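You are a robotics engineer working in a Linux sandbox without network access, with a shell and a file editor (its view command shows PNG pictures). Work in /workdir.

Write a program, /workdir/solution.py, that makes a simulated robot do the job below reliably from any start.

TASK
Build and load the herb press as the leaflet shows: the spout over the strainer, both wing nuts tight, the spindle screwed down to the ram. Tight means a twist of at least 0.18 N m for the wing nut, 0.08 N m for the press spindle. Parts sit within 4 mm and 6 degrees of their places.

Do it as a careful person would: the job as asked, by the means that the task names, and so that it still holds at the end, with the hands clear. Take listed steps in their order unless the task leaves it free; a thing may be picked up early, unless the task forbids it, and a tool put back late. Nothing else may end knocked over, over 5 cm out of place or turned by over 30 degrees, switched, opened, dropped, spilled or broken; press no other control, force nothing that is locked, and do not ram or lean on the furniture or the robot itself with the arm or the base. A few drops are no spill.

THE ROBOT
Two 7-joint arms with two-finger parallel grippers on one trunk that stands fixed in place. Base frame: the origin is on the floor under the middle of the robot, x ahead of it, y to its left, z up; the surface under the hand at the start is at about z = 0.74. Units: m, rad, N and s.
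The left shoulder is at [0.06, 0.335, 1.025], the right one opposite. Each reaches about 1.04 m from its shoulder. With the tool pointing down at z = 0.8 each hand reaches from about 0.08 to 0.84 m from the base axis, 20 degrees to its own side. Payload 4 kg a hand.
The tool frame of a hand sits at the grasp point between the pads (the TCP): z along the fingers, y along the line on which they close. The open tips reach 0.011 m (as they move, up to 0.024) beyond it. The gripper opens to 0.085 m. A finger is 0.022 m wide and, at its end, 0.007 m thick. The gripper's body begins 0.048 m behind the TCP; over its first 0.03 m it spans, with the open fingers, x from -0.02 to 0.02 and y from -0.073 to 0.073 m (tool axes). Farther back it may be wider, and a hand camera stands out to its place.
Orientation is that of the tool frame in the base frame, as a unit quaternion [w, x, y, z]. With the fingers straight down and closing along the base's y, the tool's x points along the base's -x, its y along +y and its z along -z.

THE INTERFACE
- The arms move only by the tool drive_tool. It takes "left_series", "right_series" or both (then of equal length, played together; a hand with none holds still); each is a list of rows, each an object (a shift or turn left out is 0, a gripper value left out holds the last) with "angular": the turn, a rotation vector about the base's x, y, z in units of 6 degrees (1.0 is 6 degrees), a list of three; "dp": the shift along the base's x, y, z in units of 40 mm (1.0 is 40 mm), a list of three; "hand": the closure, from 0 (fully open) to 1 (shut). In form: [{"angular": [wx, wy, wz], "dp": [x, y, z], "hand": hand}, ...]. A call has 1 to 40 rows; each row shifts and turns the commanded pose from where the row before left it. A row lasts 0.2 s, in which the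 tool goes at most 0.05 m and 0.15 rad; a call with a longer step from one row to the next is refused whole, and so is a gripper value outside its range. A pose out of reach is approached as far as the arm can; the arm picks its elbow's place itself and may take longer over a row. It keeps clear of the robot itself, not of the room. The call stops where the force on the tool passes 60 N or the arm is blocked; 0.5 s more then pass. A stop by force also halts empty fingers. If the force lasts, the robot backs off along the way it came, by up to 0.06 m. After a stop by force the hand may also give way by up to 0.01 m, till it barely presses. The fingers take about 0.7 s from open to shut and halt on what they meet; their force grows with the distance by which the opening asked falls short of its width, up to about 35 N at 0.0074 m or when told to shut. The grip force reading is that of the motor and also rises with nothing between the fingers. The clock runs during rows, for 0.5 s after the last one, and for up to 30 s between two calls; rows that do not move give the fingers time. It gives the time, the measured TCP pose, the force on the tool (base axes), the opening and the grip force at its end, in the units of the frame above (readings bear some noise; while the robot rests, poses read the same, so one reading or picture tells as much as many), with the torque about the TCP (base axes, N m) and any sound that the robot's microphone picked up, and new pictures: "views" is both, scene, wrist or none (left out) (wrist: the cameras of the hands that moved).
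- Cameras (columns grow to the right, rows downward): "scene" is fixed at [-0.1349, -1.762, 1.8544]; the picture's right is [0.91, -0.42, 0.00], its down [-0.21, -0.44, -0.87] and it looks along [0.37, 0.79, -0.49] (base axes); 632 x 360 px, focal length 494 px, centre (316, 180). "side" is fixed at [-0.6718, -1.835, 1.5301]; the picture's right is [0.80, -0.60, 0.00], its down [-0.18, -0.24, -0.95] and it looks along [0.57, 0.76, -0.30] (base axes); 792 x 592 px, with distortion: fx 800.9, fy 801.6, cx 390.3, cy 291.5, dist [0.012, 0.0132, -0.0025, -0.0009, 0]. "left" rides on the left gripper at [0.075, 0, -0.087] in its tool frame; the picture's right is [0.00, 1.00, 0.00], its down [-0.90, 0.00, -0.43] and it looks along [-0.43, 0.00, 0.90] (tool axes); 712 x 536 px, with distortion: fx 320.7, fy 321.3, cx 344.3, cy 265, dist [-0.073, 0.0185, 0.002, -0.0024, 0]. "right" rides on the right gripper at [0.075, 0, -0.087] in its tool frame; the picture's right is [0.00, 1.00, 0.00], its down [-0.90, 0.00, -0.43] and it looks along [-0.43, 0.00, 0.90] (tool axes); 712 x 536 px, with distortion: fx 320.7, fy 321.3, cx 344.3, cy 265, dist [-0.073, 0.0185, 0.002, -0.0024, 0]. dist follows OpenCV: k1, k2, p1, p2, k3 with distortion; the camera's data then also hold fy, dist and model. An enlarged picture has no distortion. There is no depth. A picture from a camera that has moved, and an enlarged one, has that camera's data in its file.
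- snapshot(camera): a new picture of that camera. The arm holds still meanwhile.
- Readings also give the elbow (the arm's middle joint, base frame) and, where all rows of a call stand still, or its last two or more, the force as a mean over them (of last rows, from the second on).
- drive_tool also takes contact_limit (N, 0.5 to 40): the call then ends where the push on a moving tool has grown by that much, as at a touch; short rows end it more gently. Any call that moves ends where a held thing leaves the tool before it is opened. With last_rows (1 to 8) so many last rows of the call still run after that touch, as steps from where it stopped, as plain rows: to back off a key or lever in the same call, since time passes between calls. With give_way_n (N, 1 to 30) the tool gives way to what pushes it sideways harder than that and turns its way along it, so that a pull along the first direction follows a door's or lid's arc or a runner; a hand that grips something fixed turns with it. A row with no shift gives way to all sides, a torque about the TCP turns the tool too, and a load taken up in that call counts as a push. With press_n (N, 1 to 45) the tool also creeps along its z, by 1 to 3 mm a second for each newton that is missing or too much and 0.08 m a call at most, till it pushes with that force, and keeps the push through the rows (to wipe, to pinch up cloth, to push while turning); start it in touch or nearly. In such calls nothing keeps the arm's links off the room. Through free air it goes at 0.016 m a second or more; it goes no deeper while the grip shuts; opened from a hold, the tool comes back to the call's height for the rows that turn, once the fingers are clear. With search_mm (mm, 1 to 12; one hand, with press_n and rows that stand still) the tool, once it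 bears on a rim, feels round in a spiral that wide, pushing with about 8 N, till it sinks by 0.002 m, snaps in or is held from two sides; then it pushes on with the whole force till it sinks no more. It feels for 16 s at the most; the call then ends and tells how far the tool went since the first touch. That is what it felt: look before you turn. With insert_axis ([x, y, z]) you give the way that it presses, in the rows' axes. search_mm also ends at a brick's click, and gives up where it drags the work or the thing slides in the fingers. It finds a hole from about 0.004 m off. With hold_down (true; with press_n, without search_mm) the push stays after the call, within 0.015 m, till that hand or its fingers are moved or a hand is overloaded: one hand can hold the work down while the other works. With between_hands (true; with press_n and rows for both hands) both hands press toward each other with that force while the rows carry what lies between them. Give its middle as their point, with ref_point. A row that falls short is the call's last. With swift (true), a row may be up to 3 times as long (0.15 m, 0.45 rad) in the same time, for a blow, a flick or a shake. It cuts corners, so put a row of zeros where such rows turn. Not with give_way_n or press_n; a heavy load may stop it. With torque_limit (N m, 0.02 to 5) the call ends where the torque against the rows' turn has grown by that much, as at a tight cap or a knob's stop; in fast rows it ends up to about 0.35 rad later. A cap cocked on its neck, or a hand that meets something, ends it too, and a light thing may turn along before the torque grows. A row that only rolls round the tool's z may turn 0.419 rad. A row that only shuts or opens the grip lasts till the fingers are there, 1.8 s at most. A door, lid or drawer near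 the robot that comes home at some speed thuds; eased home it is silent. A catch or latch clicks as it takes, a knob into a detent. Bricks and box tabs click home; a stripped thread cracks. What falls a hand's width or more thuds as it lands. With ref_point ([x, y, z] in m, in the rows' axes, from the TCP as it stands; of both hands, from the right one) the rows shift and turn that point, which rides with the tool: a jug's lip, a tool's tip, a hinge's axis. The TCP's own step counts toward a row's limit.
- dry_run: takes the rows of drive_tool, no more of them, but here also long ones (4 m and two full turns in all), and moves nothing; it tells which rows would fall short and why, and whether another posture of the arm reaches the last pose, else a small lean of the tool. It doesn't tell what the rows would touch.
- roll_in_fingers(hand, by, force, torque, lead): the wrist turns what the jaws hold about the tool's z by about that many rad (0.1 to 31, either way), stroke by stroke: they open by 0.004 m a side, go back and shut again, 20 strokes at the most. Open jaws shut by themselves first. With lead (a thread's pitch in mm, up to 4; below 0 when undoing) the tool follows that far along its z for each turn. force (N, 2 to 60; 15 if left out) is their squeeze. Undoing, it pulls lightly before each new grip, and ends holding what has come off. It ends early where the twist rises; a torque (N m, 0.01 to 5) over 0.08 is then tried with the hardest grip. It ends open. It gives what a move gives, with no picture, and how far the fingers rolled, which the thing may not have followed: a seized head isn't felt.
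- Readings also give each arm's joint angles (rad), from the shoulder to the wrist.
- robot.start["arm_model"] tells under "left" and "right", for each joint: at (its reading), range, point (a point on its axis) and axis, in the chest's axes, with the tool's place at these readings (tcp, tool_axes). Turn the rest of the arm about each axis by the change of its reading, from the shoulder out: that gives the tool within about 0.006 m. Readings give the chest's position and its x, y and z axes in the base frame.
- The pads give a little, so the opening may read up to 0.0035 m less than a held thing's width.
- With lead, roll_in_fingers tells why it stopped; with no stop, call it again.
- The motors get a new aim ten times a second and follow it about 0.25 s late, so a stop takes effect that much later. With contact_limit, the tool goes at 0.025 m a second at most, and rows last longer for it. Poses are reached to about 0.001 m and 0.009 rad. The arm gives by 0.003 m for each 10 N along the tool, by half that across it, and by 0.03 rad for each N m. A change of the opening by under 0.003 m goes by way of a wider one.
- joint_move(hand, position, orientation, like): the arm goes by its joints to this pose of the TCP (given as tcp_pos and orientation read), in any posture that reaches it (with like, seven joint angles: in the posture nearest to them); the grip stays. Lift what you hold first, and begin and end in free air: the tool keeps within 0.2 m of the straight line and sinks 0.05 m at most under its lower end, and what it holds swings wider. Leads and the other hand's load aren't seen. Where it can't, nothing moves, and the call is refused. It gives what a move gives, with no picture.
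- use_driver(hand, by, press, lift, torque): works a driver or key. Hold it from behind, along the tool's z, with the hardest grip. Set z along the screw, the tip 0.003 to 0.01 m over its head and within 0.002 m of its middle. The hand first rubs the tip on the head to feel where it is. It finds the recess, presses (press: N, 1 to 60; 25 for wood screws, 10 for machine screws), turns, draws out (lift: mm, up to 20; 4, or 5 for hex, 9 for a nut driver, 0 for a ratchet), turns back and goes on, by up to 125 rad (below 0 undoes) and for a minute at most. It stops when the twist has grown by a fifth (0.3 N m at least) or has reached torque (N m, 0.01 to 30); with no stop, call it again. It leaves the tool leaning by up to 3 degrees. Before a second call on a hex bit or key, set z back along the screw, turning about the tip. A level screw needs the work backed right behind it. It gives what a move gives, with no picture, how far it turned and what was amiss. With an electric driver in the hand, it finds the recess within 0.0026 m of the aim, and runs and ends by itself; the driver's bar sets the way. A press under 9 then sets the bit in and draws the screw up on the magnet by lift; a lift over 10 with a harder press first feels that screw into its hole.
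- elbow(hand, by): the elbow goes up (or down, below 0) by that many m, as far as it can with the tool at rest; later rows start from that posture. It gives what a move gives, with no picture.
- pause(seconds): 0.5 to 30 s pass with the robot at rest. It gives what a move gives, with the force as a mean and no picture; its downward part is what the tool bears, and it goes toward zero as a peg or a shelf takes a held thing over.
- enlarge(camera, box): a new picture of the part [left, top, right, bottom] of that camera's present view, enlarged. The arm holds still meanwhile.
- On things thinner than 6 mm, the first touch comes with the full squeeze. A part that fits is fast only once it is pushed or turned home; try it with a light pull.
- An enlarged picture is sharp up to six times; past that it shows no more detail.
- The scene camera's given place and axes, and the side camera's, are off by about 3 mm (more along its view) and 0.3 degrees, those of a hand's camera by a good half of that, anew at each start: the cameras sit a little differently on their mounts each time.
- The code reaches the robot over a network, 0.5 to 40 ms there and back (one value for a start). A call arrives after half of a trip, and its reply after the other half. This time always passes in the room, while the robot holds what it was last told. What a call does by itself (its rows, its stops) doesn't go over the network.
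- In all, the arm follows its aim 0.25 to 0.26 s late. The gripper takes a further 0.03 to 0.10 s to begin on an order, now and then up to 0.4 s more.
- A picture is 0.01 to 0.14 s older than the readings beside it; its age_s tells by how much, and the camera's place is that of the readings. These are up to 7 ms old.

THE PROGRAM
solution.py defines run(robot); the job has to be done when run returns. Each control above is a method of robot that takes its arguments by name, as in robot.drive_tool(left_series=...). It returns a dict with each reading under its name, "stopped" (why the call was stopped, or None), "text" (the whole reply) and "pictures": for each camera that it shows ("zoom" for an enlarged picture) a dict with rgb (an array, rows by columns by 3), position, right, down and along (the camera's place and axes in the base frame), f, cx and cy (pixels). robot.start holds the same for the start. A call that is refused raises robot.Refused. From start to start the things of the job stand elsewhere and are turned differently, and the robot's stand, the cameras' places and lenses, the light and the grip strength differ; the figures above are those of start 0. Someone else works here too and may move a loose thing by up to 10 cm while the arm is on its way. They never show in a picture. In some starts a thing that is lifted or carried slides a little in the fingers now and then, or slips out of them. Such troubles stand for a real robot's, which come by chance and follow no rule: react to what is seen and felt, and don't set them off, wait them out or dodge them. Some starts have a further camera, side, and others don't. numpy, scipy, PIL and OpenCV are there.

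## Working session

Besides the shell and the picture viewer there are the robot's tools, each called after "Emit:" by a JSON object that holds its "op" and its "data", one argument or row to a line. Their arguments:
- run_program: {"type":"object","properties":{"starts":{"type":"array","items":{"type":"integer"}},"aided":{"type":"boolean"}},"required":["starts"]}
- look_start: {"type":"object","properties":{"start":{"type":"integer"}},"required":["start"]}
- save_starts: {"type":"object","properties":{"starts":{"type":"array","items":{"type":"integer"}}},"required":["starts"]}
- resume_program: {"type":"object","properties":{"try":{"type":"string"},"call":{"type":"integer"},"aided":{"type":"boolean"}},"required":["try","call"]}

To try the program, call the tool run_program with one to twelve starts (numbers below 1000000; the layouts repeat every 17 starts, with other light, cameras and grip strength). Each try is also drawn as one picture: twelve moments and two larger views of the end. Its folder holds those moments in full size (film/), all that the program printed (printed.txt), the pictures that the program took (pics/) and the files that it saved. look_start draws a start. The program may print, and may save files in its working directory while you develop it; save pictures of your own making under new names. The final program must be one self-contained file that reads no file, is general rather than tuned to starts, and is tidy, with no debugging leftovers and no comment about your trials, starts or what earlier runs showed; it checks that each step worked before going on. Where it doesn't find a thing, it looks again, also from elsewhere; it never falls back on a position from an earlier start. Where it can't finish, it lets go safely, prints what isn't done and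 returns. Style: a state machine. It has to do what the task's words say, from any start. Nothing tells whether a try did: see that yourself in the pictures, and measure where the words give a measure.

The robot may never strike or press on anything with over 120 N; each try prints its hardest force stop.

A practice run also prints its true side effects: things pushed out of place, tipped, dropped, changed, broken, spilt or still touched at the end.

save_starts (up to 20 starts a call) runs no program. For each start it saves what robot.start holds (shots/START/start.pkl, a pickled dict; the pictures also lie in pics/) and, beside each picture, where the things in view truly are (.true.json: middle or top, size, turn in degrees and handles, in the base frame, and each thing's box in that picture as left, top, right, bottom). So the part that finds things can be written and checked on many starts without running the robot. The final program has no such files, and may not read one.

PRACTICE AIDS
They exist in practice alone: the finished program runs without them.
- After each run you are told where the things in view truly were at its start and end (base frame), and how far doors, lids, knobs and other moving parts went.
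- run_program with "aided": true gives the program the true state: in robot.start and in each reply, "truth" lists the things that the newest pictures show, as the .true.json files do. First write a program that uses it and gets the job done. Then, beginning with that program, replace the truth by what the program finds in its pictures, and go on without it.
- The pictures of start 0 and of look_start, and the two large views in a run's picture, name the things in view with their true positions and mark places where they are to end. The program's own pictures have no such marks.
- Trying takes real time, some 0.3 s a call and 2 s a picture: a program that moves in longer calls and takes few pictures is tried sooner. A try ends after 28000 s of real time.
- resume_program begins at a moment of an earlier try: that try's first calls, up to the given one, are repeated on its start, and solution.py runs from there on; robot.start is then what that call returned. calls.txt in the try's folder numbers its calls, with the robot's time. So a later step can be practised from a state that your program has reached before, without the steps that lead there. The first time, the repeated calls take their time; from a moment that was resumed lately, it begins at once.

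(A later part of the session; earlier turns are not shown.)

```bash
cd /workdir && cat src/30_parts.py src/40_view.py
```

```text
RING, PEDESTAL, POSTS = (0, -55), (0, 29), ((-80, 29), (80, 29))


def frame_shape():
    s = Shape(3).box(-110, 110, -90, 90, 0, 11.5).tube(28, 24, 11, 16.3, *RING).tube(28, 25.5, 16, 18, *RING)
    s.tube(36, 0, 11, 61, *PEDESTAL).tube(34, 0, 60, 63, *PEDESTAL)
    x, y = 109.7, 89.7
    for z in (0.7, 11):
        s.line((-x, -y, z), (x, -y, z), (x, y, z), (-x, y, z), (-x, -y, z))
    s.circle(28, 18, *RING).circle(24, 16.2, *RING).circle(36, 61, *PEDESTAL).side(36, 14, 59, *PEDESTAL)
    for x, y in POSTS:
        s.tube(13, 0, 11, 17, x, y).tube(8.9, 0, 17, 152.5, x, y).tube(4.7, 0, 152, 185.5, x, y)
        s.circle(13, 17, x, y).circle(8.9, 152.6, x, y).circle(4.1, 185.7, x, y)
        s.side(8.95, 20, 150, x, y).side(4.9, 157, 184, x, y)
        s.ring("steel", 11, 17, x, y)
    return s.ring("green", 28, 63, *PEDESTAL).border("green", 102, 82, 12).border("not green", 119, 99, 12)


def tray_shape(colour):
    s = Shape(6).box(-120, 120, -150, 150, 0, 5)
    for sign in (1, -1):
        s.box(*sorted((sign * 116, sign * 120)), -150, 150, 0, 12)
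        s.box(-120, 120, *sorted((sign * 146, sign * 150)), 0, 12)
    for x, y in ((120, 150), (116, 146)):
        s.line((-x, -y, 12), (x, -y, 12), (x, y, 12), (-x, y, 12), (-x, -y, 12))
    return s.border(colour, 107, 137, 5).border("not " + colour, 129, 159, 5)


def fitted_tray_shape():
    s = tray_shape("cream").tube(13, 0, 5, 40, 15, 95).circle(13, 40, 15, 95).circle(8, 40, 15, 95)
    for y in (-45, 45):
        s.box(60, 104, y - 4, y + 4, 5, 17)
        s.line((60, y - 4, 17), (104, y - 4, 17)).line((60, y + 4, 17), (104, y + 4, 17))
    for x in (-70, 5):
        s.tube(4, 0, 5, 13, x, -55).tube(4, 0, 5, 13, x, -110)
    return s


def leaflet_shape():
    s = Shape(6)
    for step in range(1, 16):
        s.box(-210, 210, step * 12, 190, 0, step * 16.7)
    s.line((-210, 130, 183), (-210, 0, 2), (210, 0, 2), (210, 130, 183))
    s.stripe("paper", (-200, 4, 6), (200, 4, 6)).stripe("wood", (-200, -9, 0), (200, -9, 0))
    for sign in (1, -1):
        s.stripe("paper", (sign * 203, 5, 9), (sign * 203, 50, 72))
        s.stripe("not paper", (sign * 220, 5, 0), (sign * 220, 30, 0))
    return s


def cup_shape():
    s = Shape().tube(23, 20.8, 0, 30).tube(23, 0, 0, 3)
    s.circle(23, 30).circle(20.8, 30).circle(22.9, 0.7).side(23, 2, 29)
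    return s.ring("white", 21.9, 30).ring("grey", 12, 30).ring("not white", 30, 30)


def strainer_shape():
    s = Shape().tube(25, 22.5, 7.5, 18).tube(19, 0, 0, 2.4).tube(20, 17, 2, 7.5)
    s.circle(25, 18).circle(22.5, 18).circle(25, 7.8).circle(15.5, 2.4).side(25, 8, 17)
    return s.ring("brass", 23.7, 18).ring("brass", 22.3, 13).ring("grey", 5, 3).ring("not brass", 32, 18)


def pan_shape():
    s = Shape(3).tube(52, 49.2, 5, 24).tube(52, 0, 5, 9).tube(39, 36, 0, 5).tube(3.7, 0, 9, 18)
    s.box(-8.5, 8.5, -78, -50, 5, 9).box(-8.5, -6.5, -78, -50, 9, 16).box(6.5, 8.5, -78, -50, 9, 16)
    s.circle(52, 23.9, start=-78, end=258).circle(49.2, 23.9, start=-78, end=258).side(52, 6, 23)
    s.line((-8.5, -53, 16), (-8.5, -78, 16)).line((8.5, -53, 16), (8.5, -78, 16))
    for x in (-6, 0, 6):
        s.stripe("grey", (x, -57, 14), (x, -77, 14))
    return s.ring("steel", 40, 12).ring("not steel", 60, 24)


def disc_shape():
    s = Shape().tube(25.2, 4.5, 0, 11.2)
    s.circle(25.25, 11.3).circle(25.2, 0.7).circle(4.5, 10.3).side(25.2, 1, 10)
    return s.ring("black", 21.5, 11.3).ring("black", 12, 11.3).ring("not black", 32, 11.3)


def bag_shape():
    s = Shape().tube(23.3, 0, 5, 20).tube(20, 0, 0, 25)
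    s.circle(24.4, 12.5).shoulder(23.8, 24.9, 7)
    return s.ring("yellow", 18, 25).ring("yellow", 7, 25).ring("not yellow", 31, 20)


def basket_shape():
    s = Shape().tube(29, 26.5, 0, 54.5)
    s.circle(28.8, 54.5).circle(26.5, 54.5).circle(28.5, 0).side(29.2, 2, 54)
    return s.ring("brown", 27.6, 54.5).ring("brown", 27.6, 30).ring("not brown", 36, 54.5)


def ram_shape():
    s = Shape().tube(25.5, 0, 0, 7).tube(11.8, 0, 7, 41.5)
    s.circle(25.4, 7.2).circle(11.6, 41.3).circle(25.5, 1.2).side(12, 10, 40)
    return s.ring("steel", 22, 7.5).ring("grey", 6, 42).ring("not steel", 32, 7.5)


def beam_shape():
    s = Shape().box(-70, -14, -10.7, 10.7, 0, 15.7).box(14, 70, -10.7, 10.7, 0, 15.7)
    s.tube(18.8, 7.5, 0, 15.7).tube(13, 7.5, 15, 19.8).circle(12.9, 19.8).circle(7.5, 17.8).ring("brass", 11, 20)
    for sign in (1, -1):
        s.tube(14.4, 5.7, 0, 15.7, sign * 80).circle(5.7, 15.7, sign * 80).side(14.4, 1, 15, sign * 80)
        for z in (0.3, 15.5):
            s.circle(14.4, z, sign * 80, start=90 - sign * 90 - 125, end=90 - sign * 90 + 125)
            s.circle(18.8, z, start=sign * 90 - 50, end=sign * 90 + 50)
            s.line((-69, sign * 10.8, z), (-17, sign * 10.8, z)).line((17, sign * 10.8, z), (69, sign * 10.8, z))
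        s.stripe("green", (sign * 20, 0, 16), (sign * 72, 0, 16)).ring("green", 10, 16, sign * 80)
        s.stripe("not green", (-90, sign * 28, 16), (90, sign * 28, 16))
    return s


def collar_shape():
    s = Shape(1.5).tube(11.4, 5.5, 0, 8.8)
    s.circle(11.38, 8.8).circle(11.5, 0.2).circle(6.55, 9.1).circle(5.58, 8).circle(5.55, 1).side(11.48, 1, 8)
    return s.ring("brass", 8.5, 8.5).ring("not brass", 17, 8.5)


def nut_shape():
    s = Shape(1.5).tube(9.5, 5.2, 0, 10).circle(9.5, 9.7).circle(5.25, 9.7).circle(9.5, 0.6).ring("steel", 7.3, 10)
    for sign in (1, -1):
        s.box(*sorted((sign * 9, sign * 15)), -2, 2, 2, 13).box(*sorted((sign * 14, sign * 23)), -2, 2, 10, 19)
        for y in (-2, 2):
            s.line((sign * 9.5, y, 11), (sign * 15, y, 19), (sign * 20, y, 21), (sign * 23.5, y, 16))
        s.stripe("grey", (sign * 10, 0, 11), (sign * 22, 0, 17))
        s.stripe("not steel", (-16, sign * 15, 10), (16, sign * 15, 10))
        s.stripe("not steel", (sign * 30, -8, 10), (sign * 30, 8, 10))
    return s


def spindle_shape():
    s = Shape().tube(6.8, 0, 0, 63).tube(25, 0, 63, 76)
    s.circle(25, 76).circle(25.2, 63).side(6.8, 3, 58).side(25.4, 64, 76)
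    return s.ring("black", 21, 77).ring("black", 10, 78).ring("not black", 33, 77)


@dataclass(eq=False)
class Kind:
    """A kind of thing.

    least: the poorest match that still counts as seeing it. fold: how often it repeats in a turn about its axis
    (0: it is round). heights: how far above the table it may rest, in mm. slack: how far it may be off that, in mm
    and degrees.
    """
    name: str
    shape: Shape
    least: float
    fold: int = 0
    heights: tuple = (2.5,)
    slack: tuple = (3, 2)
    count: int = 1


FRAME = Kind("press frame", frame_shape(), 0.17, 1, (0,), (0, 0))
TEAL_TRAY = Kind("teal tray", tray_shape("teal"), 0.25, 2, (0,), (0, 0))
CREAM_TRAY = Kind("cream tray", fitted_tray_shape(), 0.25, 1, (0,), (0, 0))
LEAFLET = Kind("leaflet", leaflet_shape(), 0.25, 1, (0,), (0, 0))
CUP = Kind("oil cup", cup_shape(), 0.33)
STRAINER = Kind("strainer", strainer_shape(), 0.25, slack=(3, 5))
PAN = Kind("drip pan", pan_shape(), 0.3, 1)
DISC = Kind("drain disc", disc_shape(), 0.3)
BAG = Kind("herb bag", bag_shape(), 0.2, slack=(3, 0))
BASKET = Kind("stave basket", basket_shape(), 0.17)
RAM = Kind("ram", ram_shape(), 0.22)
BEAM = Kind("beam", beam_shape(), 0.28, 2, (2.5, 13), (5, 8))
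COLLAR = Kind("collar", collar_shape(), 0.25, count=2)
NUT = Kind("wing nut", nut_shape(), 0.17, 2, slack=(3, 8), count=2)
SPINDLE = Kind("spindle", spindle_shape(), 0.28)
SUPPORTS = (FRAME, TEAL_TRAY, CREAM_TRAY)
FIXTURES = SUPPORTS + (LEAFLET,)
PARTS = (CUP, STRAINER, PAN, DISC, BAG, BASKET, RAM, BEAM, COLLAR, NUT, SPINDLE)

# Mean and spread of log(red / green), log(blue / green) and log(green), counted from the table's wood.
COLOURS = {
    "wood": ((0, 0, -0.1), (0.03, 0.035, 0.4)),
    "cream": ((-0.09, 0.12, 0.15), (0.025, 0.03, 0.35)),
    "teal": ((-0.68, 0.26, -0.35), (0.12, 0.04, 0.35)),
    "green": ((-0.47, 0.05, -0.5), (0.08, 0.04, 0.3)),
    "black": ((-0.13, 0.25, -0.95), (0.04, 0.05, 0.22)),
    "steel": ((-0.11, 0.215, -0.2), (0.035, 0.035, 0.25)),
    "grey": ((-0.11, 0.215, -0.3), (0.045, 0.04, 0.5)),
    "white": ((-0.12, 0.21, 0.2), (0.04, 0.035, 0.28)),
    "paper": ((-0.11, 0.2, 0.25), (0.035, 0.05, 0.35)),
    "brass": ((0.08, -0.46, -0.45), (0.06, 0.13, 0.3)),
    "yellow": ((0.04, -0.36, -0.08), (0.03, 0.05, 0.22)),
    "brown": ((0.12, -0.11, -0.5), (0.045, 0.07, 0.35)),
}


# ---------------------------------------------------------------- pictures

def hue_and_level(tones):
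    return np.stack([tones[..., 0] - tones[..., 1], tones[..., 2] - tones[..., 1], tones[..., 1]], -1)


def wood_tone(views):
    """The table's colour as one camera renders it."""
    grid = np.stack(np.meshgrid(np.arange(0.4, 0.8, 0.01), np.arange(-0.5, 0.5, 0.01), [TABLE]), -1).reshape(-1, 3)
    pixels = [(view, view.project(grid)) for view in views]
    tones = hue_and_level(np.vstack([v.lookup(v.tone(1), px)[v.inside(px)] for v, px in pixels]))
    middle = np.array([0.17, -0.3, 5])
    for radius in (0.15, 0.1, 0.06, 0.04, 0.04):
        off = np.linalg.norm(tones[:, :2] - middle[:2], axis=1)
        middle = np.median(tones[off <= max(radius, np.percentile(off, 5))], axis=0)
    return middle


class View:
    """An enlarged picture from a hand's camera."""

    def __init__(self, picture, arm):
        self.arm, self.gap = arm, round(arm.gap, 4)
        self.rgb = picture["rgb"]
        self.f, self.centre = picture["f"], np.array([picture["cx"], picture["cy"]])
        axes = np.array([picture["right"], picture["down"], picture["along"]]).T
        self.nominal = Pose(picture["position"], Rotation.from_matrix(axes).as_matrix())

    @property
    def tool(self):
        return self.nominal @ self.arm.mount.inverse()

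    @property
    def camera(self):
        return self.corrected(self.arm.mount_error)

    @lru_cache(64)
    def corrected(self, error):
        return self.nominal @ error

    def project(self, points):
        local = self.camera.local(points)
        return self.f * local[..., :2] / np.maximum(local[..., 2:], 1e-3) + self.centre - 0.5

    def inside(self, pixels):
        return ((pixels > 2) & (pixels < np.array(self.rgb.shape[1::-1]) - 3)).all(-1)

    def scale(self, point):
        """Pixels per metre at this point."""
        return self.f / max(self.camera.local(point)[2], 0.02)

    def sees(self, points, shape, pose, others):
        """Which points of a shape are in the picture and not behind itself, the hand or other things."""
        shown = self.inside(self.project(points))
        eye = self.camera.p
        solids = [(shape, pose, -0.5 * MM), (gripper_shape(self.gap), self.tool, 1 * MM)]
        for other, place in others:
            way, off = eye - pose(shape.middle), place(other.middle) - pose(shape.middle)
            if np.linalg.norm(off - way * np.clip(off @ way / (way @ way), 0, 1)) < shape.radius + other.radius:
                solids.append((other, place, 0.8 * MM))
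        for solid, place, grow in solids:
            shown[shown] = ~solid.blocks(place.local(points[shown]), place.local(eye), grow)
        return shown

    def edges(self, shape, pose, others, most=700):
        """The visible edge points of a shape, and the direction across each in which it is measured."""
        points, tangents = (thin(a, most) for a in shape.outline(pose.local(self.camera.p)))
        points, tangents = pose(points), tangents @ pose.R.T
        across = np.cross(unit(points - self.camera.p), tangents)
        keep = (np.linalg.norm(across, axis=1) > 0.3) & self.sees(points, shape, pose, others)
        return points[keep], unit(across[keep])

    @staticmethod
    def lookup(image, pixels):
        pixels = pixels.astype(np.float32)
        rows = pixels.reshape(-1, pixels.shape[-2], 2)
        parts = [cv2.remap(image, rows[i:i + 30000], None, cv2.INTER_LINEAR, borderMode=cv2.BORDER_REPLICATE)
                 for i in range(0, len(rows), 30000)]
        return np.concatenate(parts).reshape(pixels.shape[:-1] + image.shape[2:])

    @staticmethod
    def blur_step(sigma):
        return 2 ** (round(2 * math.log2(max(sigma, 0.7))) / 2)

    @lru_cache(48)
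    def tone(self, sigma):
        """The logarithm of the picture, blurred."""
        return cv2.GaussianBlur(np.log(self.rgb.astype(np.float32) + 12), (0, 0), sigma)

    @lru_cache(24)
    def grain(self, sigma):
        """The way that edges run at each pixel, as the cosine and sine of twice their angle; weak ones count less."""
        fine = self.blur_step(sigma / 2)
        gx, gy = (cv2.Sobel(self.tone(fine), cv2.CV_32F, dx, 1 - dx) * (2.5 * fine / 8) for dx in (1, 0))
        xx, yy, xy = (cv2.transform(g, np.ones((1, 3))) for g in (gx * gx, gy * gy, gx * gy))
        energy = xx + yy + 0.15 ** 2
        return cv2.GaussianBlur(cv2.merge([(xx - yy) / energy, 2 * xy / energy]), (0, 0), sigma)

    def likeness(self, colour, tones):
        """How much these tones look like the colour, from 0 to 1."""
        if colour.startswith("not "):
            return 1 - self.likeness(colour[4:], tones)
        mean, spread = COLOURS[colour]
        off = (hue_and_level(tones) - (self.arm.wood + mean).astype(np.float32)) / np.float32(spread)
        return 1 / (1 + (np.einsum("...i,...i", off, off) / 4.5) ** 2)

    @lru_cache(32)
    def colour_image(self, colour):
        return self.likeness(colour, self.tone(1))

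    @cached_property
    def unblocked(self):
        """The pixels that the hand's own fingers leave free."""
        mask = np.ones(self.rgb.shape[:2], np.float32)
        for box in gripper_shape(self.gap).boxes:
            corners = self.tool(np.stack(np.meshgrid(*box.T), -1).reshape(-1, 3))
            if self.camera.local(corners)[:, 2].min() > 0.02:
                hull = cv2.convexHull(self.project(corners).astype(np.int32))
                cv2.fillConvexPoly(mask, hull, 0)
        return mask

    def onto_plane(self, image, corner, cell, size):
        """An image of this view laid out on a level grid."""
        camera = self.camera
        lens = np.array([[self.f, 0, self.centre[0] - 0.5], [0, self.f, self.centre[1] - 0.5], [0, 0, 1]])
        mapping = lens @ camera.R.T @ np.array([EY * cell, EX * cell, corner - camera.p]).T
        return cv2.warpPerspective(image, mapping, size[::-1], flags=cv2.INTER_LINEAR | cv2.WARP_INVERSE_MAP)

    def find_edges(self, points, across, reach):
        """The offset of the best edge within reach of each point, and that edge's contrast."""
        scale = self.scale(points.mean(0))
        sigma = self.blur_step(reach * scale / 8)
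        reach = max(reach, 2.5 / scale)
        offsets = np.linspace(-1.2, 1.2, 33) * reach
        step = offsets[1] - offsets[0]
        profile = self.lookup(self.tone(sigma), self.project(points[:, None] + offsets[:, None] * across[:, None]))
        slope = np.linalg.norm(profile[:, 2:] - profile[:, :-2], axis=2) / (2 * step * scale) * 2.5 * sigma
        middle = slope[:, 1:-1]
        peaks = (middle >= slope[:, :-2]) & (middle > slope[:, 2:])
        merit = np.where(peaks, middle * np.exp(-(offsets[2:-2] / reach) ** 2), 0)
        rows, best = np.arange(len(points)), merit.argmax(1)
        a, b, c = (slope[rows, best + i] for i in range(3))
        shift = np.clip(0.5 * (c - a) / np.maximum(2 * b - a - c, 1e-6), -0.5, 0.5)
        return offsets[2:-2][best] + shift * step, np.where(merit[rows, best] > 0, b, 0)

    def equations(self, points, across, reach):
        """Points, directions, offsets and weights that tie edge points to this picture."""
        if len(points) < 8:
            return points[:0], across[:0], np.zeros(0), np.zeros(0)
        offsets, contrast = self.find_edges(points, across, reach)
        noise = math.hypot(0.25 * MM, 0.7 / self.scale(points.mean(0)))
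        spread = max(0.35 * reach, 0.7 * noise)
        weights = contrast ** 2 / (contrast ** 2 + 0.12 ** 2) / (1 + (offsets / spread) ** 2) ** 2
        return points, across, offsets, weights / (noise ** 2 * math.sqrt(len(points)))

    def finger_edges(self):
        outline = finger_outline(self.gap)
        points = self.tool(outline.edge_points)
        across = unit(np.cross(points - self.camera.p, outline.edge_tangents @ self.tool.R.T))
        shown = self.inside(self.project(points))
        return points[shown], across[shown]


def freedom(shifts, turns, axes=np.eye(3)):
    """How far a pose may be off, in mm along and degrees about three axes, as a matrix of shifts and turns."""
    return np.diag(np.r_[np.multiply(shifts, MM), np.multiply(turns, DEG)] + 1e-5) @ np.kron(np.eye(2), axes.T)


def refine(shape, pose, views, others, spread, reaches=(2, 1.3, 0.8, 0.6, 0.5, 0.5), prior=None):
    """Fit a shape's pose to the edges in the views; it may be off the prior by the spread, which is a freedom."""
    prior = prior or pose
    stiffness = np.linalg.inv(spread.T @ spread)
    for reach in reaches:
        drift = np.r_[prior.p - pose.p, rotvec(prior.R @ pose.R.T)]
        normal, pull = stiffness.copy(), stiffness @ drift
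        for view in views:
            points, across, offsets, weights = view.equations(*view.edges(shape, pose, others), reach * MM)
            rows = np.c_[across, np.cross(points - pose.p, across)]
            normal += rows.T @ (rows * weights[:, None])
            pull += rows.T @ (offsets * weights)
        step = np.linalg.solve(normal, pull)
        pose = pose.turned(step[3:]).shifted(step[:3])
    return pose


def calibrate(arm, shape, pose, views, others):
    """Find how an arm's camera sits on its mount, from its fingers and one thing; gives that thing's pose."""
    spread = np.array([0.1, 0.1, 0.5 * MM, 0.05 * DEG, 0.05 * DEG, 1] + [1.5 * MM] * 3 + [0.2 * DEG] * 3)
    prior = pose
    for reach in (4, 3, 2, 1.5, 1, 0.8, 0.6, 0.6):
        error = arm.mount_error
        drift = np.r_[prior.p - pose.p, rotvec(prior.R @ pose.R.T), -error.p, -rotvec(error.R)]
        normal, pull = np.diag(spread ** -2), drift * spread ** -2
        for view in views:
            camera = view.camera
            for edges, moves in ((view.edges(shape, pose, others), 1), (view.finger_edges(), 0)):
                points, across, offsets, weights = view.equations(*edges, reach * MM)
                rows = np.c_[moves * across, moves * np.cross(points - pose.p, across),
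                             -across @ camera.R, -np.cross(points - camera.p, across) @ camera.R]
                normal += rows.T @ (rows * weights[:, None])
                pull += rows.T @ (offsets * weights)
        step = np.linalg.solve(normal, pull)
        pose = pose.turned(step[3:6]).shifted(step[:3])
        arm.mount_error = error @ Pose(step[6:9], rot(step[9:]))
    return pose
```

```bash
cd /workdir && cat src/45_search.py src/50_arm.py
```

```text
# ---------------------------------------------------------------- finding things

WHOLE_TABLE = ((0.2, -0.72), (1.05, 0.72))


def thin(rows, most):
    return rows[::max(1, math.ceil(len(rows) / most))]


def matches(shape, pose, steps, views, others, blur):
    """How well edges and colours agree with the views after each step (shift and turn), and how much is in sight."""
    pivot = pose(shape.middle)
    turns = Rotation.from_rotvec(steps[:, 3:]).as_matrix().transpose(0, 2, 1)

    def moved(points):
        return (points - pivot) @ turns + (pivot + steps[:, None, :3])

    edges, sight = np.zeros(len(steps)), 1e-6
    sums, counts = dict.fromkeys(shape.patches, 0.05), dict.fromkeys(shape.patches, 0.1)
    for view in views:
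        points, across = (thin(a, 110) for a in view.edges(shape, pose, others, 330))
        if len(points) < 8:
            continue
        weight = min(1, len(points) / min(60, len(shape.edge_points) / 2))
        pixels = view.project(moved(points))
        u, v = np.moveaxis(unit(view.project(moved(points + MM * across)) - pixels), -1, 0)
        grain = view.lookup(view.grain(view.blur_step(blur * view.scale(pivot))), pixels)
        edges += weight * (grain[..., 0] * (u * u - v * v) + grain[..., 1] * 2 * u * v).mean(1)
        sight += weight
        for colour, patch in shape.patches.items():
            points = pose(thin(patch, 36))
            points = points[view.sees(points + 2 * MM * pose.axis, shape, pose, others)]
            if len(points):
                share = len(points) / len(thin(patch, 36))
                tones = view.lookup(view.tone(view.blur_step(0.5 * MM * view.scale(pivot))), view.project(moved(points)))
                sums[colour] = sums[colour] + share * view.likeness(colour, tones).mean(1)
                counts[colour] += share
    colours = math.prod(sums[c] / counts[c] for c in sums) ** (1 / len(sums))
    return edges / sight, colours + 0 * edges, sight


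def quality(shape, pose, views, others):
    """How surely the views show the shape at this pose, from 0 to 1, and how many views' worth of it is in sight."""
    edges, colours, sight = matches(shape, pose, np.zeros((1, 6)), views, others, 0.5 * MM)
    return max(edges[0], 0) * colours[0], sight


def agreement(shape, pose, views, others):
    """How well the shape's edges alone agree with the views."""
    return matches(shape, pose, np.zeros((1, 6)), views, others, 0.3 * MM)[0][0]


def seek(shape, pose, views, others, spread, rounds=4):
    """The best match near a pose, by rounds of trials that draw together round the better ones."""
    random = np.random.default_rng(0)
    lever = np.array([1, 1, 1] + [shape.radius / 2] * 3)
    mixing, count = spread, 60 * max(1, int((np.linalg.norm(spread * lever, axis=1) > 0.5 * MM).sum()))
    for _ in range(rounds):
        steps = random.standard_normal((count, 6)) @ mixing
        steps[0] = 0
        blur = np.clip(0.4 * np.linalg.norm(mixing * lever, axis=0).max(), 0.5 * MM, 2.5 * MM)
        edges, colours, _ = matches(shape, pose, steps, views, others, blur)
        best = steps[np.argsort(-(edges + 0.5 * colours))[:count // 10]]
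        step = best[:len(best) // 3].mean(0)
        values, vectors = np.linalg.eigh((best - step).T @ (best - step) / len(best) + 0.01 * spread.T @ spread)
        mixing = np.sqrt(np.maximum(values, 0))[:, None] * vectors.T
        pose = pose.turned(step[3:], pose(shape.middle)).shifted(step[:3])
    return pose


def plan_of(views, colour, corner, cell, size):
    """How much each cell of a level grid has the colour, over the views that show it."""
    seen = np.array([view.onto_plane(view.unblocked, corner, cell, size) for view in views])
    like = np.array([view.onto_plane(view.colour_image(colour), corner, cell, size) for view in views])
    return ((like * seen).sum(0) + 0.03) / (seen.sum(0) + 0.1)


def table_outline(views):
    """The corners of the part of the table that the views show."""
    cell, corner = 5 * MM, np.array([0.15, -0.85, TABLE])
    wood = (plan_of(views, "wood", corner, cell, (200, 340)) > 0.55).astype(np.uint8)
    cells = np.argwhere(cv2.morphologyEx(wood, cv2.MORPH_OPEN, np.ones((4, 4))))
    return cv2.convexHull((corner[:2] + cells * cell).astype(np.float32))[:, 0]


def within(outline, points):
    """How far points lie inside a convex outline."""
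    inward = unit(np.roll(outline, -1, 0) - outline) @ np.array([[0, 1], [-1, 0]])
    return (points[..., :2] @ inward.T - (outline * inward).sum(1)).min(-1)


def colour_hints(shape, stances, views, region, allowed):
    """Poses, among the stances shifted about the region, at which the views show the shape's colours."""
    cell = 2 * MM if shape.radius < 0.12 else 4 * MM
    margin = math.ceil((shape.radius + 0.1 * (shape.radius > 0.2) + 0.02) / cell)
    inner = tuple(int(n) for n in np.subtract(region[1], region[0]) / cell)
    corner, size = np.array(region[0]) - margin * cell, tuple(n + 2 * margin for n in inner)

    @lru_cache(None)
    def plan(colour, level):
        return plan_of(views, colour, np.r_[corner, level * 2 * cell], cell, size)

    best, which = np.zeros(inner, np.float32), np.zeros(inner, int)
    for index, stance in enumerate(stances):
        score = 1
        for colour, patch in shape.patches.items():
            points, total = stance(thin(patch, 32)), 0
            for x, y, z in points:
                i, j = margin + round(x / cell), margin + round(y / cell)
                layer = plan(colour.removeprefix("not "), round(z / (2 * cell)))
                total = total + layer[i:i + inner[0], j:j + inner[1]]
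            share = total / len(points)
            score = score * ((1 - share) ** 3 if colour.startswith("not ") else share + 0.2 * (colour == "grey"))
        which[score > best] = index
        best = np.maximum(best, score)
    floor = 0.05 * best.max()
    for _ in range(300):
        i, j = np.unravel_index(best.argmax(), inner)
        if best[i, j] <= floor:
            return
        pose = stances[which[i, j]].shifted([region[0][0] + i * cell, region[0][1] + j * cell, 0])
        if allowed(pose):
            floor = max(floor, 0.2 * best[i, j])
            yield pose
        cv2.circle(best, (int(j), int(i)), int(0.9 * shape.radius / cell), 0, -1)


def overlap(shape, pose, others):
    """The share of a shape that lies inside the frame or a tray, or that shares its spot with some other thing."""
    points, shares = pose(shape.skin(shape.radius / 6)), [0]
    for other, place in others:
        if np.linalg.norm(place(other.middle) - pose(shape.middle)) < shape.radius + other.radius:
            bears = any(other is kind.shape for kind in SUPPORTS)
            shares.append((other.distance(place.local(points), 1 if bears else 0) <= 0).mean())
    return max(shares)


def settle(kind, hint, views, others, shift, twist):
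    """The best match for a thing that rests near the hinted pose, as (quality, pose)."""
    shape = kind.shape
    rise, lean = kind.slack
    spread = freedom((shift, shift, rise), (lean, lean, twist * bool(kind.fold)))
    near = [view for view in views if view.inside(view.project(hint(shape.skin(0.02)))).mean() > 0.3]
    pose = refine(shape, seek(shape, hint, near, others, spread), near, others, spread, (1.5, 1, 0.8, 0.8))
    merit, sight = quality(shape, pose, near, others)
    return merit * min(1, sight), pose


def ground(points, others):
    """The height of the table, tray or frame plate under the points."""
    level = np.full(points.shape[:-1], TABLE)
    for shape, pose in others:
        if any(shape is kind.shape for kind in SUPPORTS):
            corner = shape.boxes[0][1]
            level[(abs(pose.local(points)[..., :2]) < corner[:2]).all(-1)] = TABLE + corner[2]
    return level


def fit_resting(kind, pose, views, others):
    """Fit a thing to the views. It lies flat on the ground, unless something props it up."""
    shape, (rise, lean), twist = kind.shape, kind.slack, 5 * bool(kind.fold)
    free = refine(shape, pose, views, others, freedom((3, 3, rise), (lean, lean, twist)))
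    drop, ray = ground(free.p, others) - free.p[2], free(shape.middle) - views[-1].camera.p
    if abs(drop) > 8 * MM or angle_between(free.axis, EZ) > 10 * DEG:
        return free
    laid = refine(shape, upright(free).shifted(ray * drop / ray[2]), views, others, freedom((3, 3, 0), (0, 0, twist)))
    propped = clearance(laid(shape.skin(3 * MM)) + 1 * MM * EZ, others, 1) < -0.3 * MM
    poorer = agreement(shape, laid, views[-1:], others) < 0.75 * agreement(shape, free, views[-1:], others)
    note("   resting", (free.p - laid.p) / MM, angle_between(free.axis, EZ) / DEG, "propped" * int(propped), "poorer" * int(poorer), agreement(shape, laid, views[-1:], others), agreement(shape, free, views[-1:], others))  # dev
    return free if propped or poorer else laid


def search(kind, views, others, table, region=WHOLE_TABLE, wanted=1):
    """The likeliest places where things of this kind stand upright or nearly so, as (quality, pose)."""
    shape = kind.shape
    turn = 2 * math.pi / kind.fold if kind.fold else 0
    count = max(1, round(turn / np.clip(0.012 / shape.radius, 4 * DEG, 15 * DEG)))
    stances = [flat(EZ * (TABLE + z * MM), turn * i / count) for z in kind.heights for i in range(count)]

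    def free(pose, rivals, rise, share):
        return kind in FIXTURES or overlap(shape, pose.shifted(rise * EZ), rivals) < share

    hints = colour_hints(shape, stances, views, region,
                         lambda pose: within(table, pose.p) > -0.01 and free(pose, others, 6 * MM, 0.6))
    found, kept = [], []
    for tried, hint in enumerate(islice(hints, 2 if kind in FIXTURES else 10 * wanted), 1):
        for pose in (hint, hint.turned(EZ * math.pi))[:1 + (kind in (FRAME, CREAM_TRAY))]:
            found.append(settle(kind, pose, views, others, 6 if kind in FIXTURES else 3, 0.6 * turn / count / DEG))
        kept = []
        for merit, pose in sorted(found, key=lambda entry: -entry[0]):
            if merit > kind.least and free(pose, others + [(shape, place) for _, place in kept], 3 * MM, 0.3):
                kept.append((merit, pose))
        if sum(merit > 1.5 * kind.least for merit, _ in kept) >= wanted and (tried > wanted or kind in FIXTURES):
            break
    return kept[:wanted]


# ---------------------------------------------------------------- arms

OPEN = 0.085
WRIST = 0.3095
NEAREST, FARTHEST, EASY_REACH = 0.28, 0.731, 0.715
LAST_ROLL = 2.4
USUAL_POSTURE = [-0.4, 0.45, -1.0, 1.5, 0.4, 1.5, 2.5]
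STILL = [{}, {}]


class Setback(Exception):
    """Something did not go as planned."""


class Arm:
    """One arm, with its gripper and its camera."""

    def __init__(self, robot, hand):
        self.robot, self.hand = robot, hand
        self.side = 1 if hand == "left" else -1
        self.shoulder = np.add(robot.start["chest position"], [0.06, 0.335 * self.side, 0])
        self.lens = robot.start["pictures"][hand]
        self.mounts, self.mount, self.mount_error, self.wood = [], None, Pose(), None
        self.sway = np.zeros(3)
        self.read(robot.start)

    def read(self, reply):
        def reading(name):
            return np.array(reply[f"{self.hand}_{name}"])
        self.tool = Pose(reading("tcp_pos"), Rotation.from_quat(np.roll(reading("orientation"), -1)).as_matrix())
        self.gap, self.joints = float(reading("finger_gap")), reading("joint angles")
        self.force, self.moment = reading("ft_force"), reading("moment")
        self.reply = reply  # dev
        return reply["stopped"]

    def look(self, point=None, radius=0.05, box=None):
        """A picture of all that the camera sees, or of what lies within the radius of a point."""
        size = np.array(self.lens["rgb"].shape[1::-1])
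        if point is not None:
            x, y, depth = (self.tool @ self.mount).local(point)
            ray = np.array([x, y]) / max(depth, 0.03)
            middle = [self.lens["cx"], self.lens["cy"]] + self.lens["f"] * ray * (1 + self.lens["dist"][0] * ray @ ray)
            half = size * np.clip(self.lens["f"] * radius / max(depth, 0.03) / size[1], 0.1, 0.5)
            middle = np.clip(middle, half, size - half)
            box = [*(middle - half), *(middle + half)]
        reply = self.robot.enlarge(camera=self.hand, box=[int(v) for v in box or (0, 0, *size)])
        view = View(reply["pictures"]["zoom"], self)
        if len(self.mounts) < 30:
            self.mounts.append(self.tool.inverse() @ view.nominal)
            self.mount = mean_pose(self.mounts)
        self.tool = view.tool
        return view

    # What the arm can do

    def stretch(self, pose):
        """The line from the shoulder to the wrist."""
        return pose.p - WRIST * pose.axis - self.shoulder

    def heading(self, pose):
        x, y, _ = self.stretch(pose)
        return math.atan2(y, x)

    def roll(self, pose):
        """About where the last joint stands at this pose."""
        return wrap(2.9 + self.side * (self.heading(pose) - pose.yaw))

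    def rolled(self, point, roll):
        """The tool pointing down at a point, with the last joint at about this angle."""
        pose = Pose(point, DOWN)
        return pose.turned(EZ * self.side * (self.roll(pose) - roll))

    def strain(self, pose):
        """How awkward a pose is for this arm; infinite where it is out of reach."""
        length, across = np.linalg.norm(self.stretch(pose)), -self.side * pose.p[1]
        if not NEAREST < length < FARTHEST or across > 0.27:
            return math.inf
        return (max(length - 0.65, 0) / 0.045) ** 3 + (max(abs(self.roll(pose)) - 2, 0) / 0.45) ** 2 + (
            max(across, 0) / 0.15) ** 2

    def within_reach(self, pose, limit=EASY_REACH):
        """The pose, leaning as far as it must for the wrist to get there."""
        for _ in range(6):
            line = self.stretch(pose)
            excess = np.linalg.norm(line) - np.clip(np.linalg.norm(line), NEAREST, limit)
            lever = np.cross(pose.axis, unit(line))
            pose = pose.turned(lever * np.clip(excess / WRIST / max(lever @ lever, 0.1), -0.2, 0.2))
        return pose

    def sweep(self, start, goal):
        """Poses along the line from start to goal, turning the way that the last joint allows."""
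        left = start.R.T @ swing(goal.axis, start.axis) @ goal.R
        roll = math.atan2(left[1, 0], left[0, 0])
        last_joint = self.joints[6] + self.side * (self.heading(goal) - self.heading(self.tool) + roll)
        if abs(last_joint) > math.pi and abs(roll) > 0.3:
            roll -= math.copysign(2 * math.pi, last_joint * self.side)
        turn = math.hypot(roll, angle_between(start.axis, goal.axis))
        count = math.ceil(max(np.linalg.norm(goal.p - start.p) / 0.04, turn / 0.13, 1))
        return [Pose(start.p + t * (goal.p - start.p),
                     swing(start.axis, start.axis + t * (goal.axis - start.axis)) @ start.R @ rot(EZ * roll * t))
                for t in np.arange(count + 1) / count]

    # Moving

    @property
    def steady(self):
        """The tool's pose without the little sway that differs from move to move."""
        return self.tool.shifted(-self.sway)

    def rows(self, poses, step=0.045, turn_step=0.145):
        """The rows that take the tool from where it stands through the poses."""
        rows = []
        for a, b in zip([self.steady, *poses], poses):
            shift, turn = b.p - a.p, rotvec(b.R @ a.R.T)
            count = math.ceil(max(np.linalg.norm(shift) / step, np.linalg.norm(turn) / turn_step, 1))
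            rows += [{"dp": (shift / count / 0.04).tolist(), "angular": (turn / count / (6 * DEG)).tolist()}] * count
        return rows

    @staticmethod
    def opening(gap):
        return {"hand": float(np.clip(1 - gap / OPEN, 0, 1))}

    def drive(self, rows, **options):
        """Play the rows; gives the reason where they were stopped."""
        for first in range(0, len(rows), 40):
            series = rows[first:first + 40]
            expected = self.steady.p + 0.04 * np.sum([row.get("dp", np.zeros(3)) for row in series], axis=0)
            stopped = self.read(self.robot.drive_tool(**{f"{self.hand}_series": series}, **options))
            off = self.tool.p - expected
            self.sway = 0.5 * off * (not stopped and np.linalg.norm(off) < 2 * MM)
            trace(self, len(rows), options)  # dev
            if stopped:
                return stopped
        return None

    def follow(self, poses, gap=None):
        """Move through free air, and come to rest."""
        rows = self.rows(poses) + STILL
        if gap is not None:
            rows[0] = rows[0] | self.opening(gap)
        stopped = self.drive(rows)
        if stopped:
            raise Setback(f"the {self.hand} arm was stopped: {stopped}")

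    def go(self, pose, within):
        """Move a short way to a pose, and correct what is left."""
        for _ in range(3):
            off = pose.p - self.steady.p
            if np.linalg.norm(off * [1, 1, 0.5]) < within and np.linalg.norm(rotvec(pose.R @ self.tool.R.T)) < 0.012:
                return
            self.follow([pose])
        if np.linalg.norm(pose.p - self.tool.p) > within + 3 * MM:
            raise Setback(f"the {self.hand} arm falls short")

    def feel(self, shift, force, step=1.5 * MM, **options):
        """Move by a shift until the tool meets this force; tells whether it did."""
        return bool(self.drive(self.rows([self.steady.shifted(shift)], step), contact_limit=force, **options))

    def set_gap(self, gap):
        self.drive([self.opening(gap)])

    def spin(self, angle, step, lead=0, **options):
        """Turn the upright tool anticlockwise, rising by the lead for each turn; gives the reason for a stop."""
        count = max(1, math.ceil(abs(angle) / step))
        row = {"angular": [0, 0, angle / count / (6 * DEG)], "dp": [0, 0, angle / count / (2 * math.pi) * lead / 0.04]}
        return self.drive([row] * count + [{}], **options)

    def spin_left(self, sense):
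        """How far the last joint still lets the tool turn anticlockwise (sense 1) or clockwise (sense -1)."""
        return LAST_ROLL + sense * self.side * self.joints[6]

    def straighten(self, pose):
        """Bring an arm whose shoulder or elbow is folded the other way into its usual posture."""
        if self.joints[1] < 0 or self.joints[2] > 0.5:
            orientation = np.roll(Rotation.from_matrix(pose.R).as_quat(), 1).tolist()
            with suppress(self.robot.Refused):
                self.read(self.robot.joint_move(hand=self.hand, position=pose.p.tolist(), orientation=orientation,
                                                like=USUAL_POSTURE))
                trace(self, 0, "joint_move")  # dev
```

```bash
cd /workdir && cat src/60_plan.py
```

```text
# ---------------------------------------------------------------- planning

@dataclass(eq=False)
class Thing:
    kind: Kind
    pose: Pose
    views: list = field(default_factory=list)
    seated: bool = False

    @property
    def middle(self):
        return self.pose(self.kind.shape.middle)


@dataclass(eq=False)
class Step:
    """A picture of the leaflet: a kind of part and its place on the frame, in mm.

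    entry: how far it slides in or over. guide: the part whose middle it has to meet, if not the frame itself.
    pitch, travel, twist: a thread's lead, about how far it is screwed down, and the torque to leave it with, in N m.
    """
    kind: Kind
    spot: tuple
    height: float
    entry: float
    guide: Kind = None
    pitch: float = 0
    travel: float = 0
    twist: float = 0
    thing: Thing = None


def leaflet_steps():
    return [
        Step(CUP, RING, 12, 6),
        Step(STRAINER, RING, 34, 8, CUP),
        Step(PAN, PEDESTAL, 58, 5),
        Step(DISC, PEDESTAL, 67, 9, PAN),
        Step(BAG, PEDESTAL, 78, 1, DISC),
        Step(BASKET, PEDESTAL, 67, 36, DISC),
        Step(RAM, PEDESTAL, 103, 19, BASKET),
        Step(BEAM, PEDESTAL, 153, 33),
        *(Step(COLLAR, post, 169, 17) for post in POSTS),
        *(Step(NUT, post, 185.5, 1, pitch=1.5, travel=7.5, twist=0.35) for post in POSTS),
        Step(SPINDLE, PEDESTAL, 172, 1, BEAM, pitch=5, travel=27, twist=0.2),
    ]


@dataclass(eq=False)
class Grip:
    """The tool's pose in the frame of the thing that it holds."""
    pose: Pose
    width: float
    cost: float


# Ways to hold each part: the width, the place along its x, the headings of the jaws in degrees, the heights of the
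# fingertips (the best first) and a cost.
HOLDS = {
    CUP: [(46, 0, [0], [12], 0)],
    STRAINER: [(50, 0, [0], [8], 0)],
    PAN: [(7.4, 0, range(15, 180, 15), [10.3], 0), (7.4, 0, range(180, 375, 15), [10.3], 3)],
    DISC: [(50.4, 0, [0], [1.5, 4], 0)],
    BAG: [(48, 0, [0], [5], 0)],
    BASKET: [(58.5, 0, [0], [32], 0)],
    RAM: [(23.7, 0, [0], [24], 0)],
    BEAM: [(37.6, 0, [0], [2, 7], 0), (21.4, 33, [0, 180], [2, 7], 1), (21.4, 48, [0, 180], [2, 7], 2)],
    COLLAR: [(23, 0, [0], [1.3, 3.5], 0)],
    NUT: [(19, 0, [0], [1.3, 4], 0), (19, 0, [-22, 22], [1.3, 4], 1.5)],
    SPINDLE: [(50.5, 0, [0], [52, 42], 0)],
}
# For screwing: how much wider the fingers open between strokes, and the height of their tips.
THREAD_HOLDS = {NUT: (36, 3), SPINDLE: (12, 54)}
LEANS = (0, -12, 12, -24, 24, -36)
ROOM = 12 * MM


@lru_cache(None)
def grips(kind):
    found = []
    for width, x, headings, heights, cost in HOLDS[kind]:
        for heading, (rank, height), lean in product(headings, enumerate(heights), LEANS):
            turn, sin = rot(-EY * lean * DEG) @ DOWN, math.sin(lean * DEG)
            tips = np.array([12 * sin, 0, height + 11 * abs(sin)]) * MM
            pose = flat(EX * x * MM, heading * DEG) @ Pose(tips - fingertip(width * MM) * turn[:, 2], turn)
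            if kind.shape.distance(pose(hand_points(width * MM + 8 * MM))).min() > 0.5 * MM:
                found.append(Grip(pose, width * MM, cost + rank + (lean / 13) ** 2))
    return found


def hand_points(gap):
    return gripper_shape(round(min(gap, OPEN), 3)).skin(6 * MM)


def alike(pose, fold):
    """The poses in which a thing looks the same as in this one."""
    count = fold or 24
    return [pose @ flat((0, 0, 0), 2 * math.pi * i / count) for i in range(count)]


def clearance(points, others, stretch=8, most=ROOM):
    """How far the points keep from the table and from the others. Heights count stretch times."""
    low, high = points.min(0), points.max(0)
    least = min(most, stretch * (low[2] - TABLE))
    for shape, pose in others:
        middle = pose(shape.middle)
        if np.linalg.norm(middle - np.clip(middle, low, high)) < shape.radius + most:
            local = pose.local(points)
            near = local[((local > shape.bounds[0] - [most, most, 1]) & (local < shape.bounds[1] + most)).all(1)]
            if len(near):
                least = min(least, shape.distance(near, stretch, filled=True).min())
    return least


def tightness(tool, gaps, others):
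    """A cost for the want of room round the hand at this pose, with its fingers at each of the gaps."""
    room = clearance(tool(np.vstack([hand_points(gap) for gap in gaps])), others)
    return 8 * (1 - room / ROOM) ** 2 + 30 * (room < 2 * MM) if room > -1 * MM else math.inf


def cheapest(options, extra_cost):
    """The least sum of a known cost and one that takes time to tell, with its option."""
    best = (math.inf, None)
    for cost, option in sorted(options, key=lambda entry: entry[0]):
        if cost >= best[0]:
            break
        best = min(best, (cost + extra_cost(option), option), key=lambda entry: entry[0])
    return best


def plan_taking(arm, thing, grip, others):
    """The cost of the best way to take a thing with this grip, and that way: the tool's pose and its opening."""
    options = []
    for pose in alike(thing.pose, thing.kind.fold):
        tool = pose @ grip.pose
        cost = arm.strain(tool) + 0.02 * abs(wrap(tool.yaw - arm.tool.yaw))
        options += [(cost + extra, (tool, grip.width + spare)) for spare, extra in ((14 * MM, 0), (7 * MM, 1.5))]
    return cheapest(options, lambda way: tightness(way[0], (way[1], grip.width), others))


def plan_placing(arm, grip, places, others, step=None):
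    """The cost of the best way to leave a held thing at one of the places, and that place."""
    threaded = step is not None and step.pitch > 0
    if threaded and angle_between(grip.pose.axis, -EZ) > 5 * DEG:
        return math.inf, None
    above = ((step.entry if step else 0) + 2) * MM * EZ
    options = []
    for place in places:
        tool = place @ grip.pose
        if threaded:
            cost = arm.strain(arm.rolled(tool.p + above, 0)) + 3 * wrap(arm.roll(tool) + 2.1 * arm.side) ** 2
        else:
            cost = max(arm.strain(tool), arm.strain(tool.shifted(above))) + 0.05 * abs(wrap(tool.yaw - arm.tool.yaw))
        options.append((cost, place))
    gaps = (grip.width, grip.width + 9 * MM)
    return cheapest(options, lambda place: tightness((place @ grip.pose).shifted(1.5 * MM * EZ), gaps, others))


def free_spots(shape, table, others):
    """Places on the table or in a tray, clear of the others, where a thing can be set down, each with a cost."""
    spots = np.array([(x, y, 0) for x in np.arange(0.3, 0.75, 0.012) for y in np.arange(-0.4, 0.4, 0.012)])
    spots[:, 2] = ground(spots, others)
    room = within(table, spots)
    for other, pose in others:
        room = np.minimum(room, other.distance(pose.local(spots + 2 * MM * EZ), 100, filled=True))
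    room -= np.hypot(*shape.skin(0.01)[:, :2].T).max()
    keep = (room > 8 * MM) & (spots[:, 2] < TABLE + 8 * MM)
    return zip(4 * np.maximum(1 - room[keep] / 0.04, 0), spots[keep])


def route(arm, goal, points, others):
    """Poses up, across and down to the goal, at the least height that clears the others. points: the hand and load."""
    start, best = arm.tool, (-math.inf, None)
    for height in np.arange(min(start.p[2], goal.p[2]), max(start.p[2], goal.p[2], 1.06) + 0.02, 0.015):
        top, end = (pose.shifted(EZ * max(height - pose.p[2], 0)) for pose in (start, goal))
        level = [arm.within_reach(pose) for pose in arm.sweep(top, end)]
        halfway = [Pose((a.p + b.p) / 2, a.R) for a, b in zip(level, level[1:])]
        room = math.inf
        for pose in level + halfway:
            room = min(room, clearance(pose(points), others, 1.3, 22 * MM))
            if room < best[0]:
                break
        if room > best[0]:
            up = [arm.within_reach(pose) for pose in arm.sweep(start, top)[1:]]
            down = [arm.within_reach(end.shifted(t * (goal.p - end.p))) for t in (0, 0.33, 0.67)]
            best = room, (up if top.p[2] > start.p[2] else []) + level + (down if end.p[2] > goal.p[2] else []) + [goal]
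        if room >= 22 * MM:
            break
    return best[1]
```

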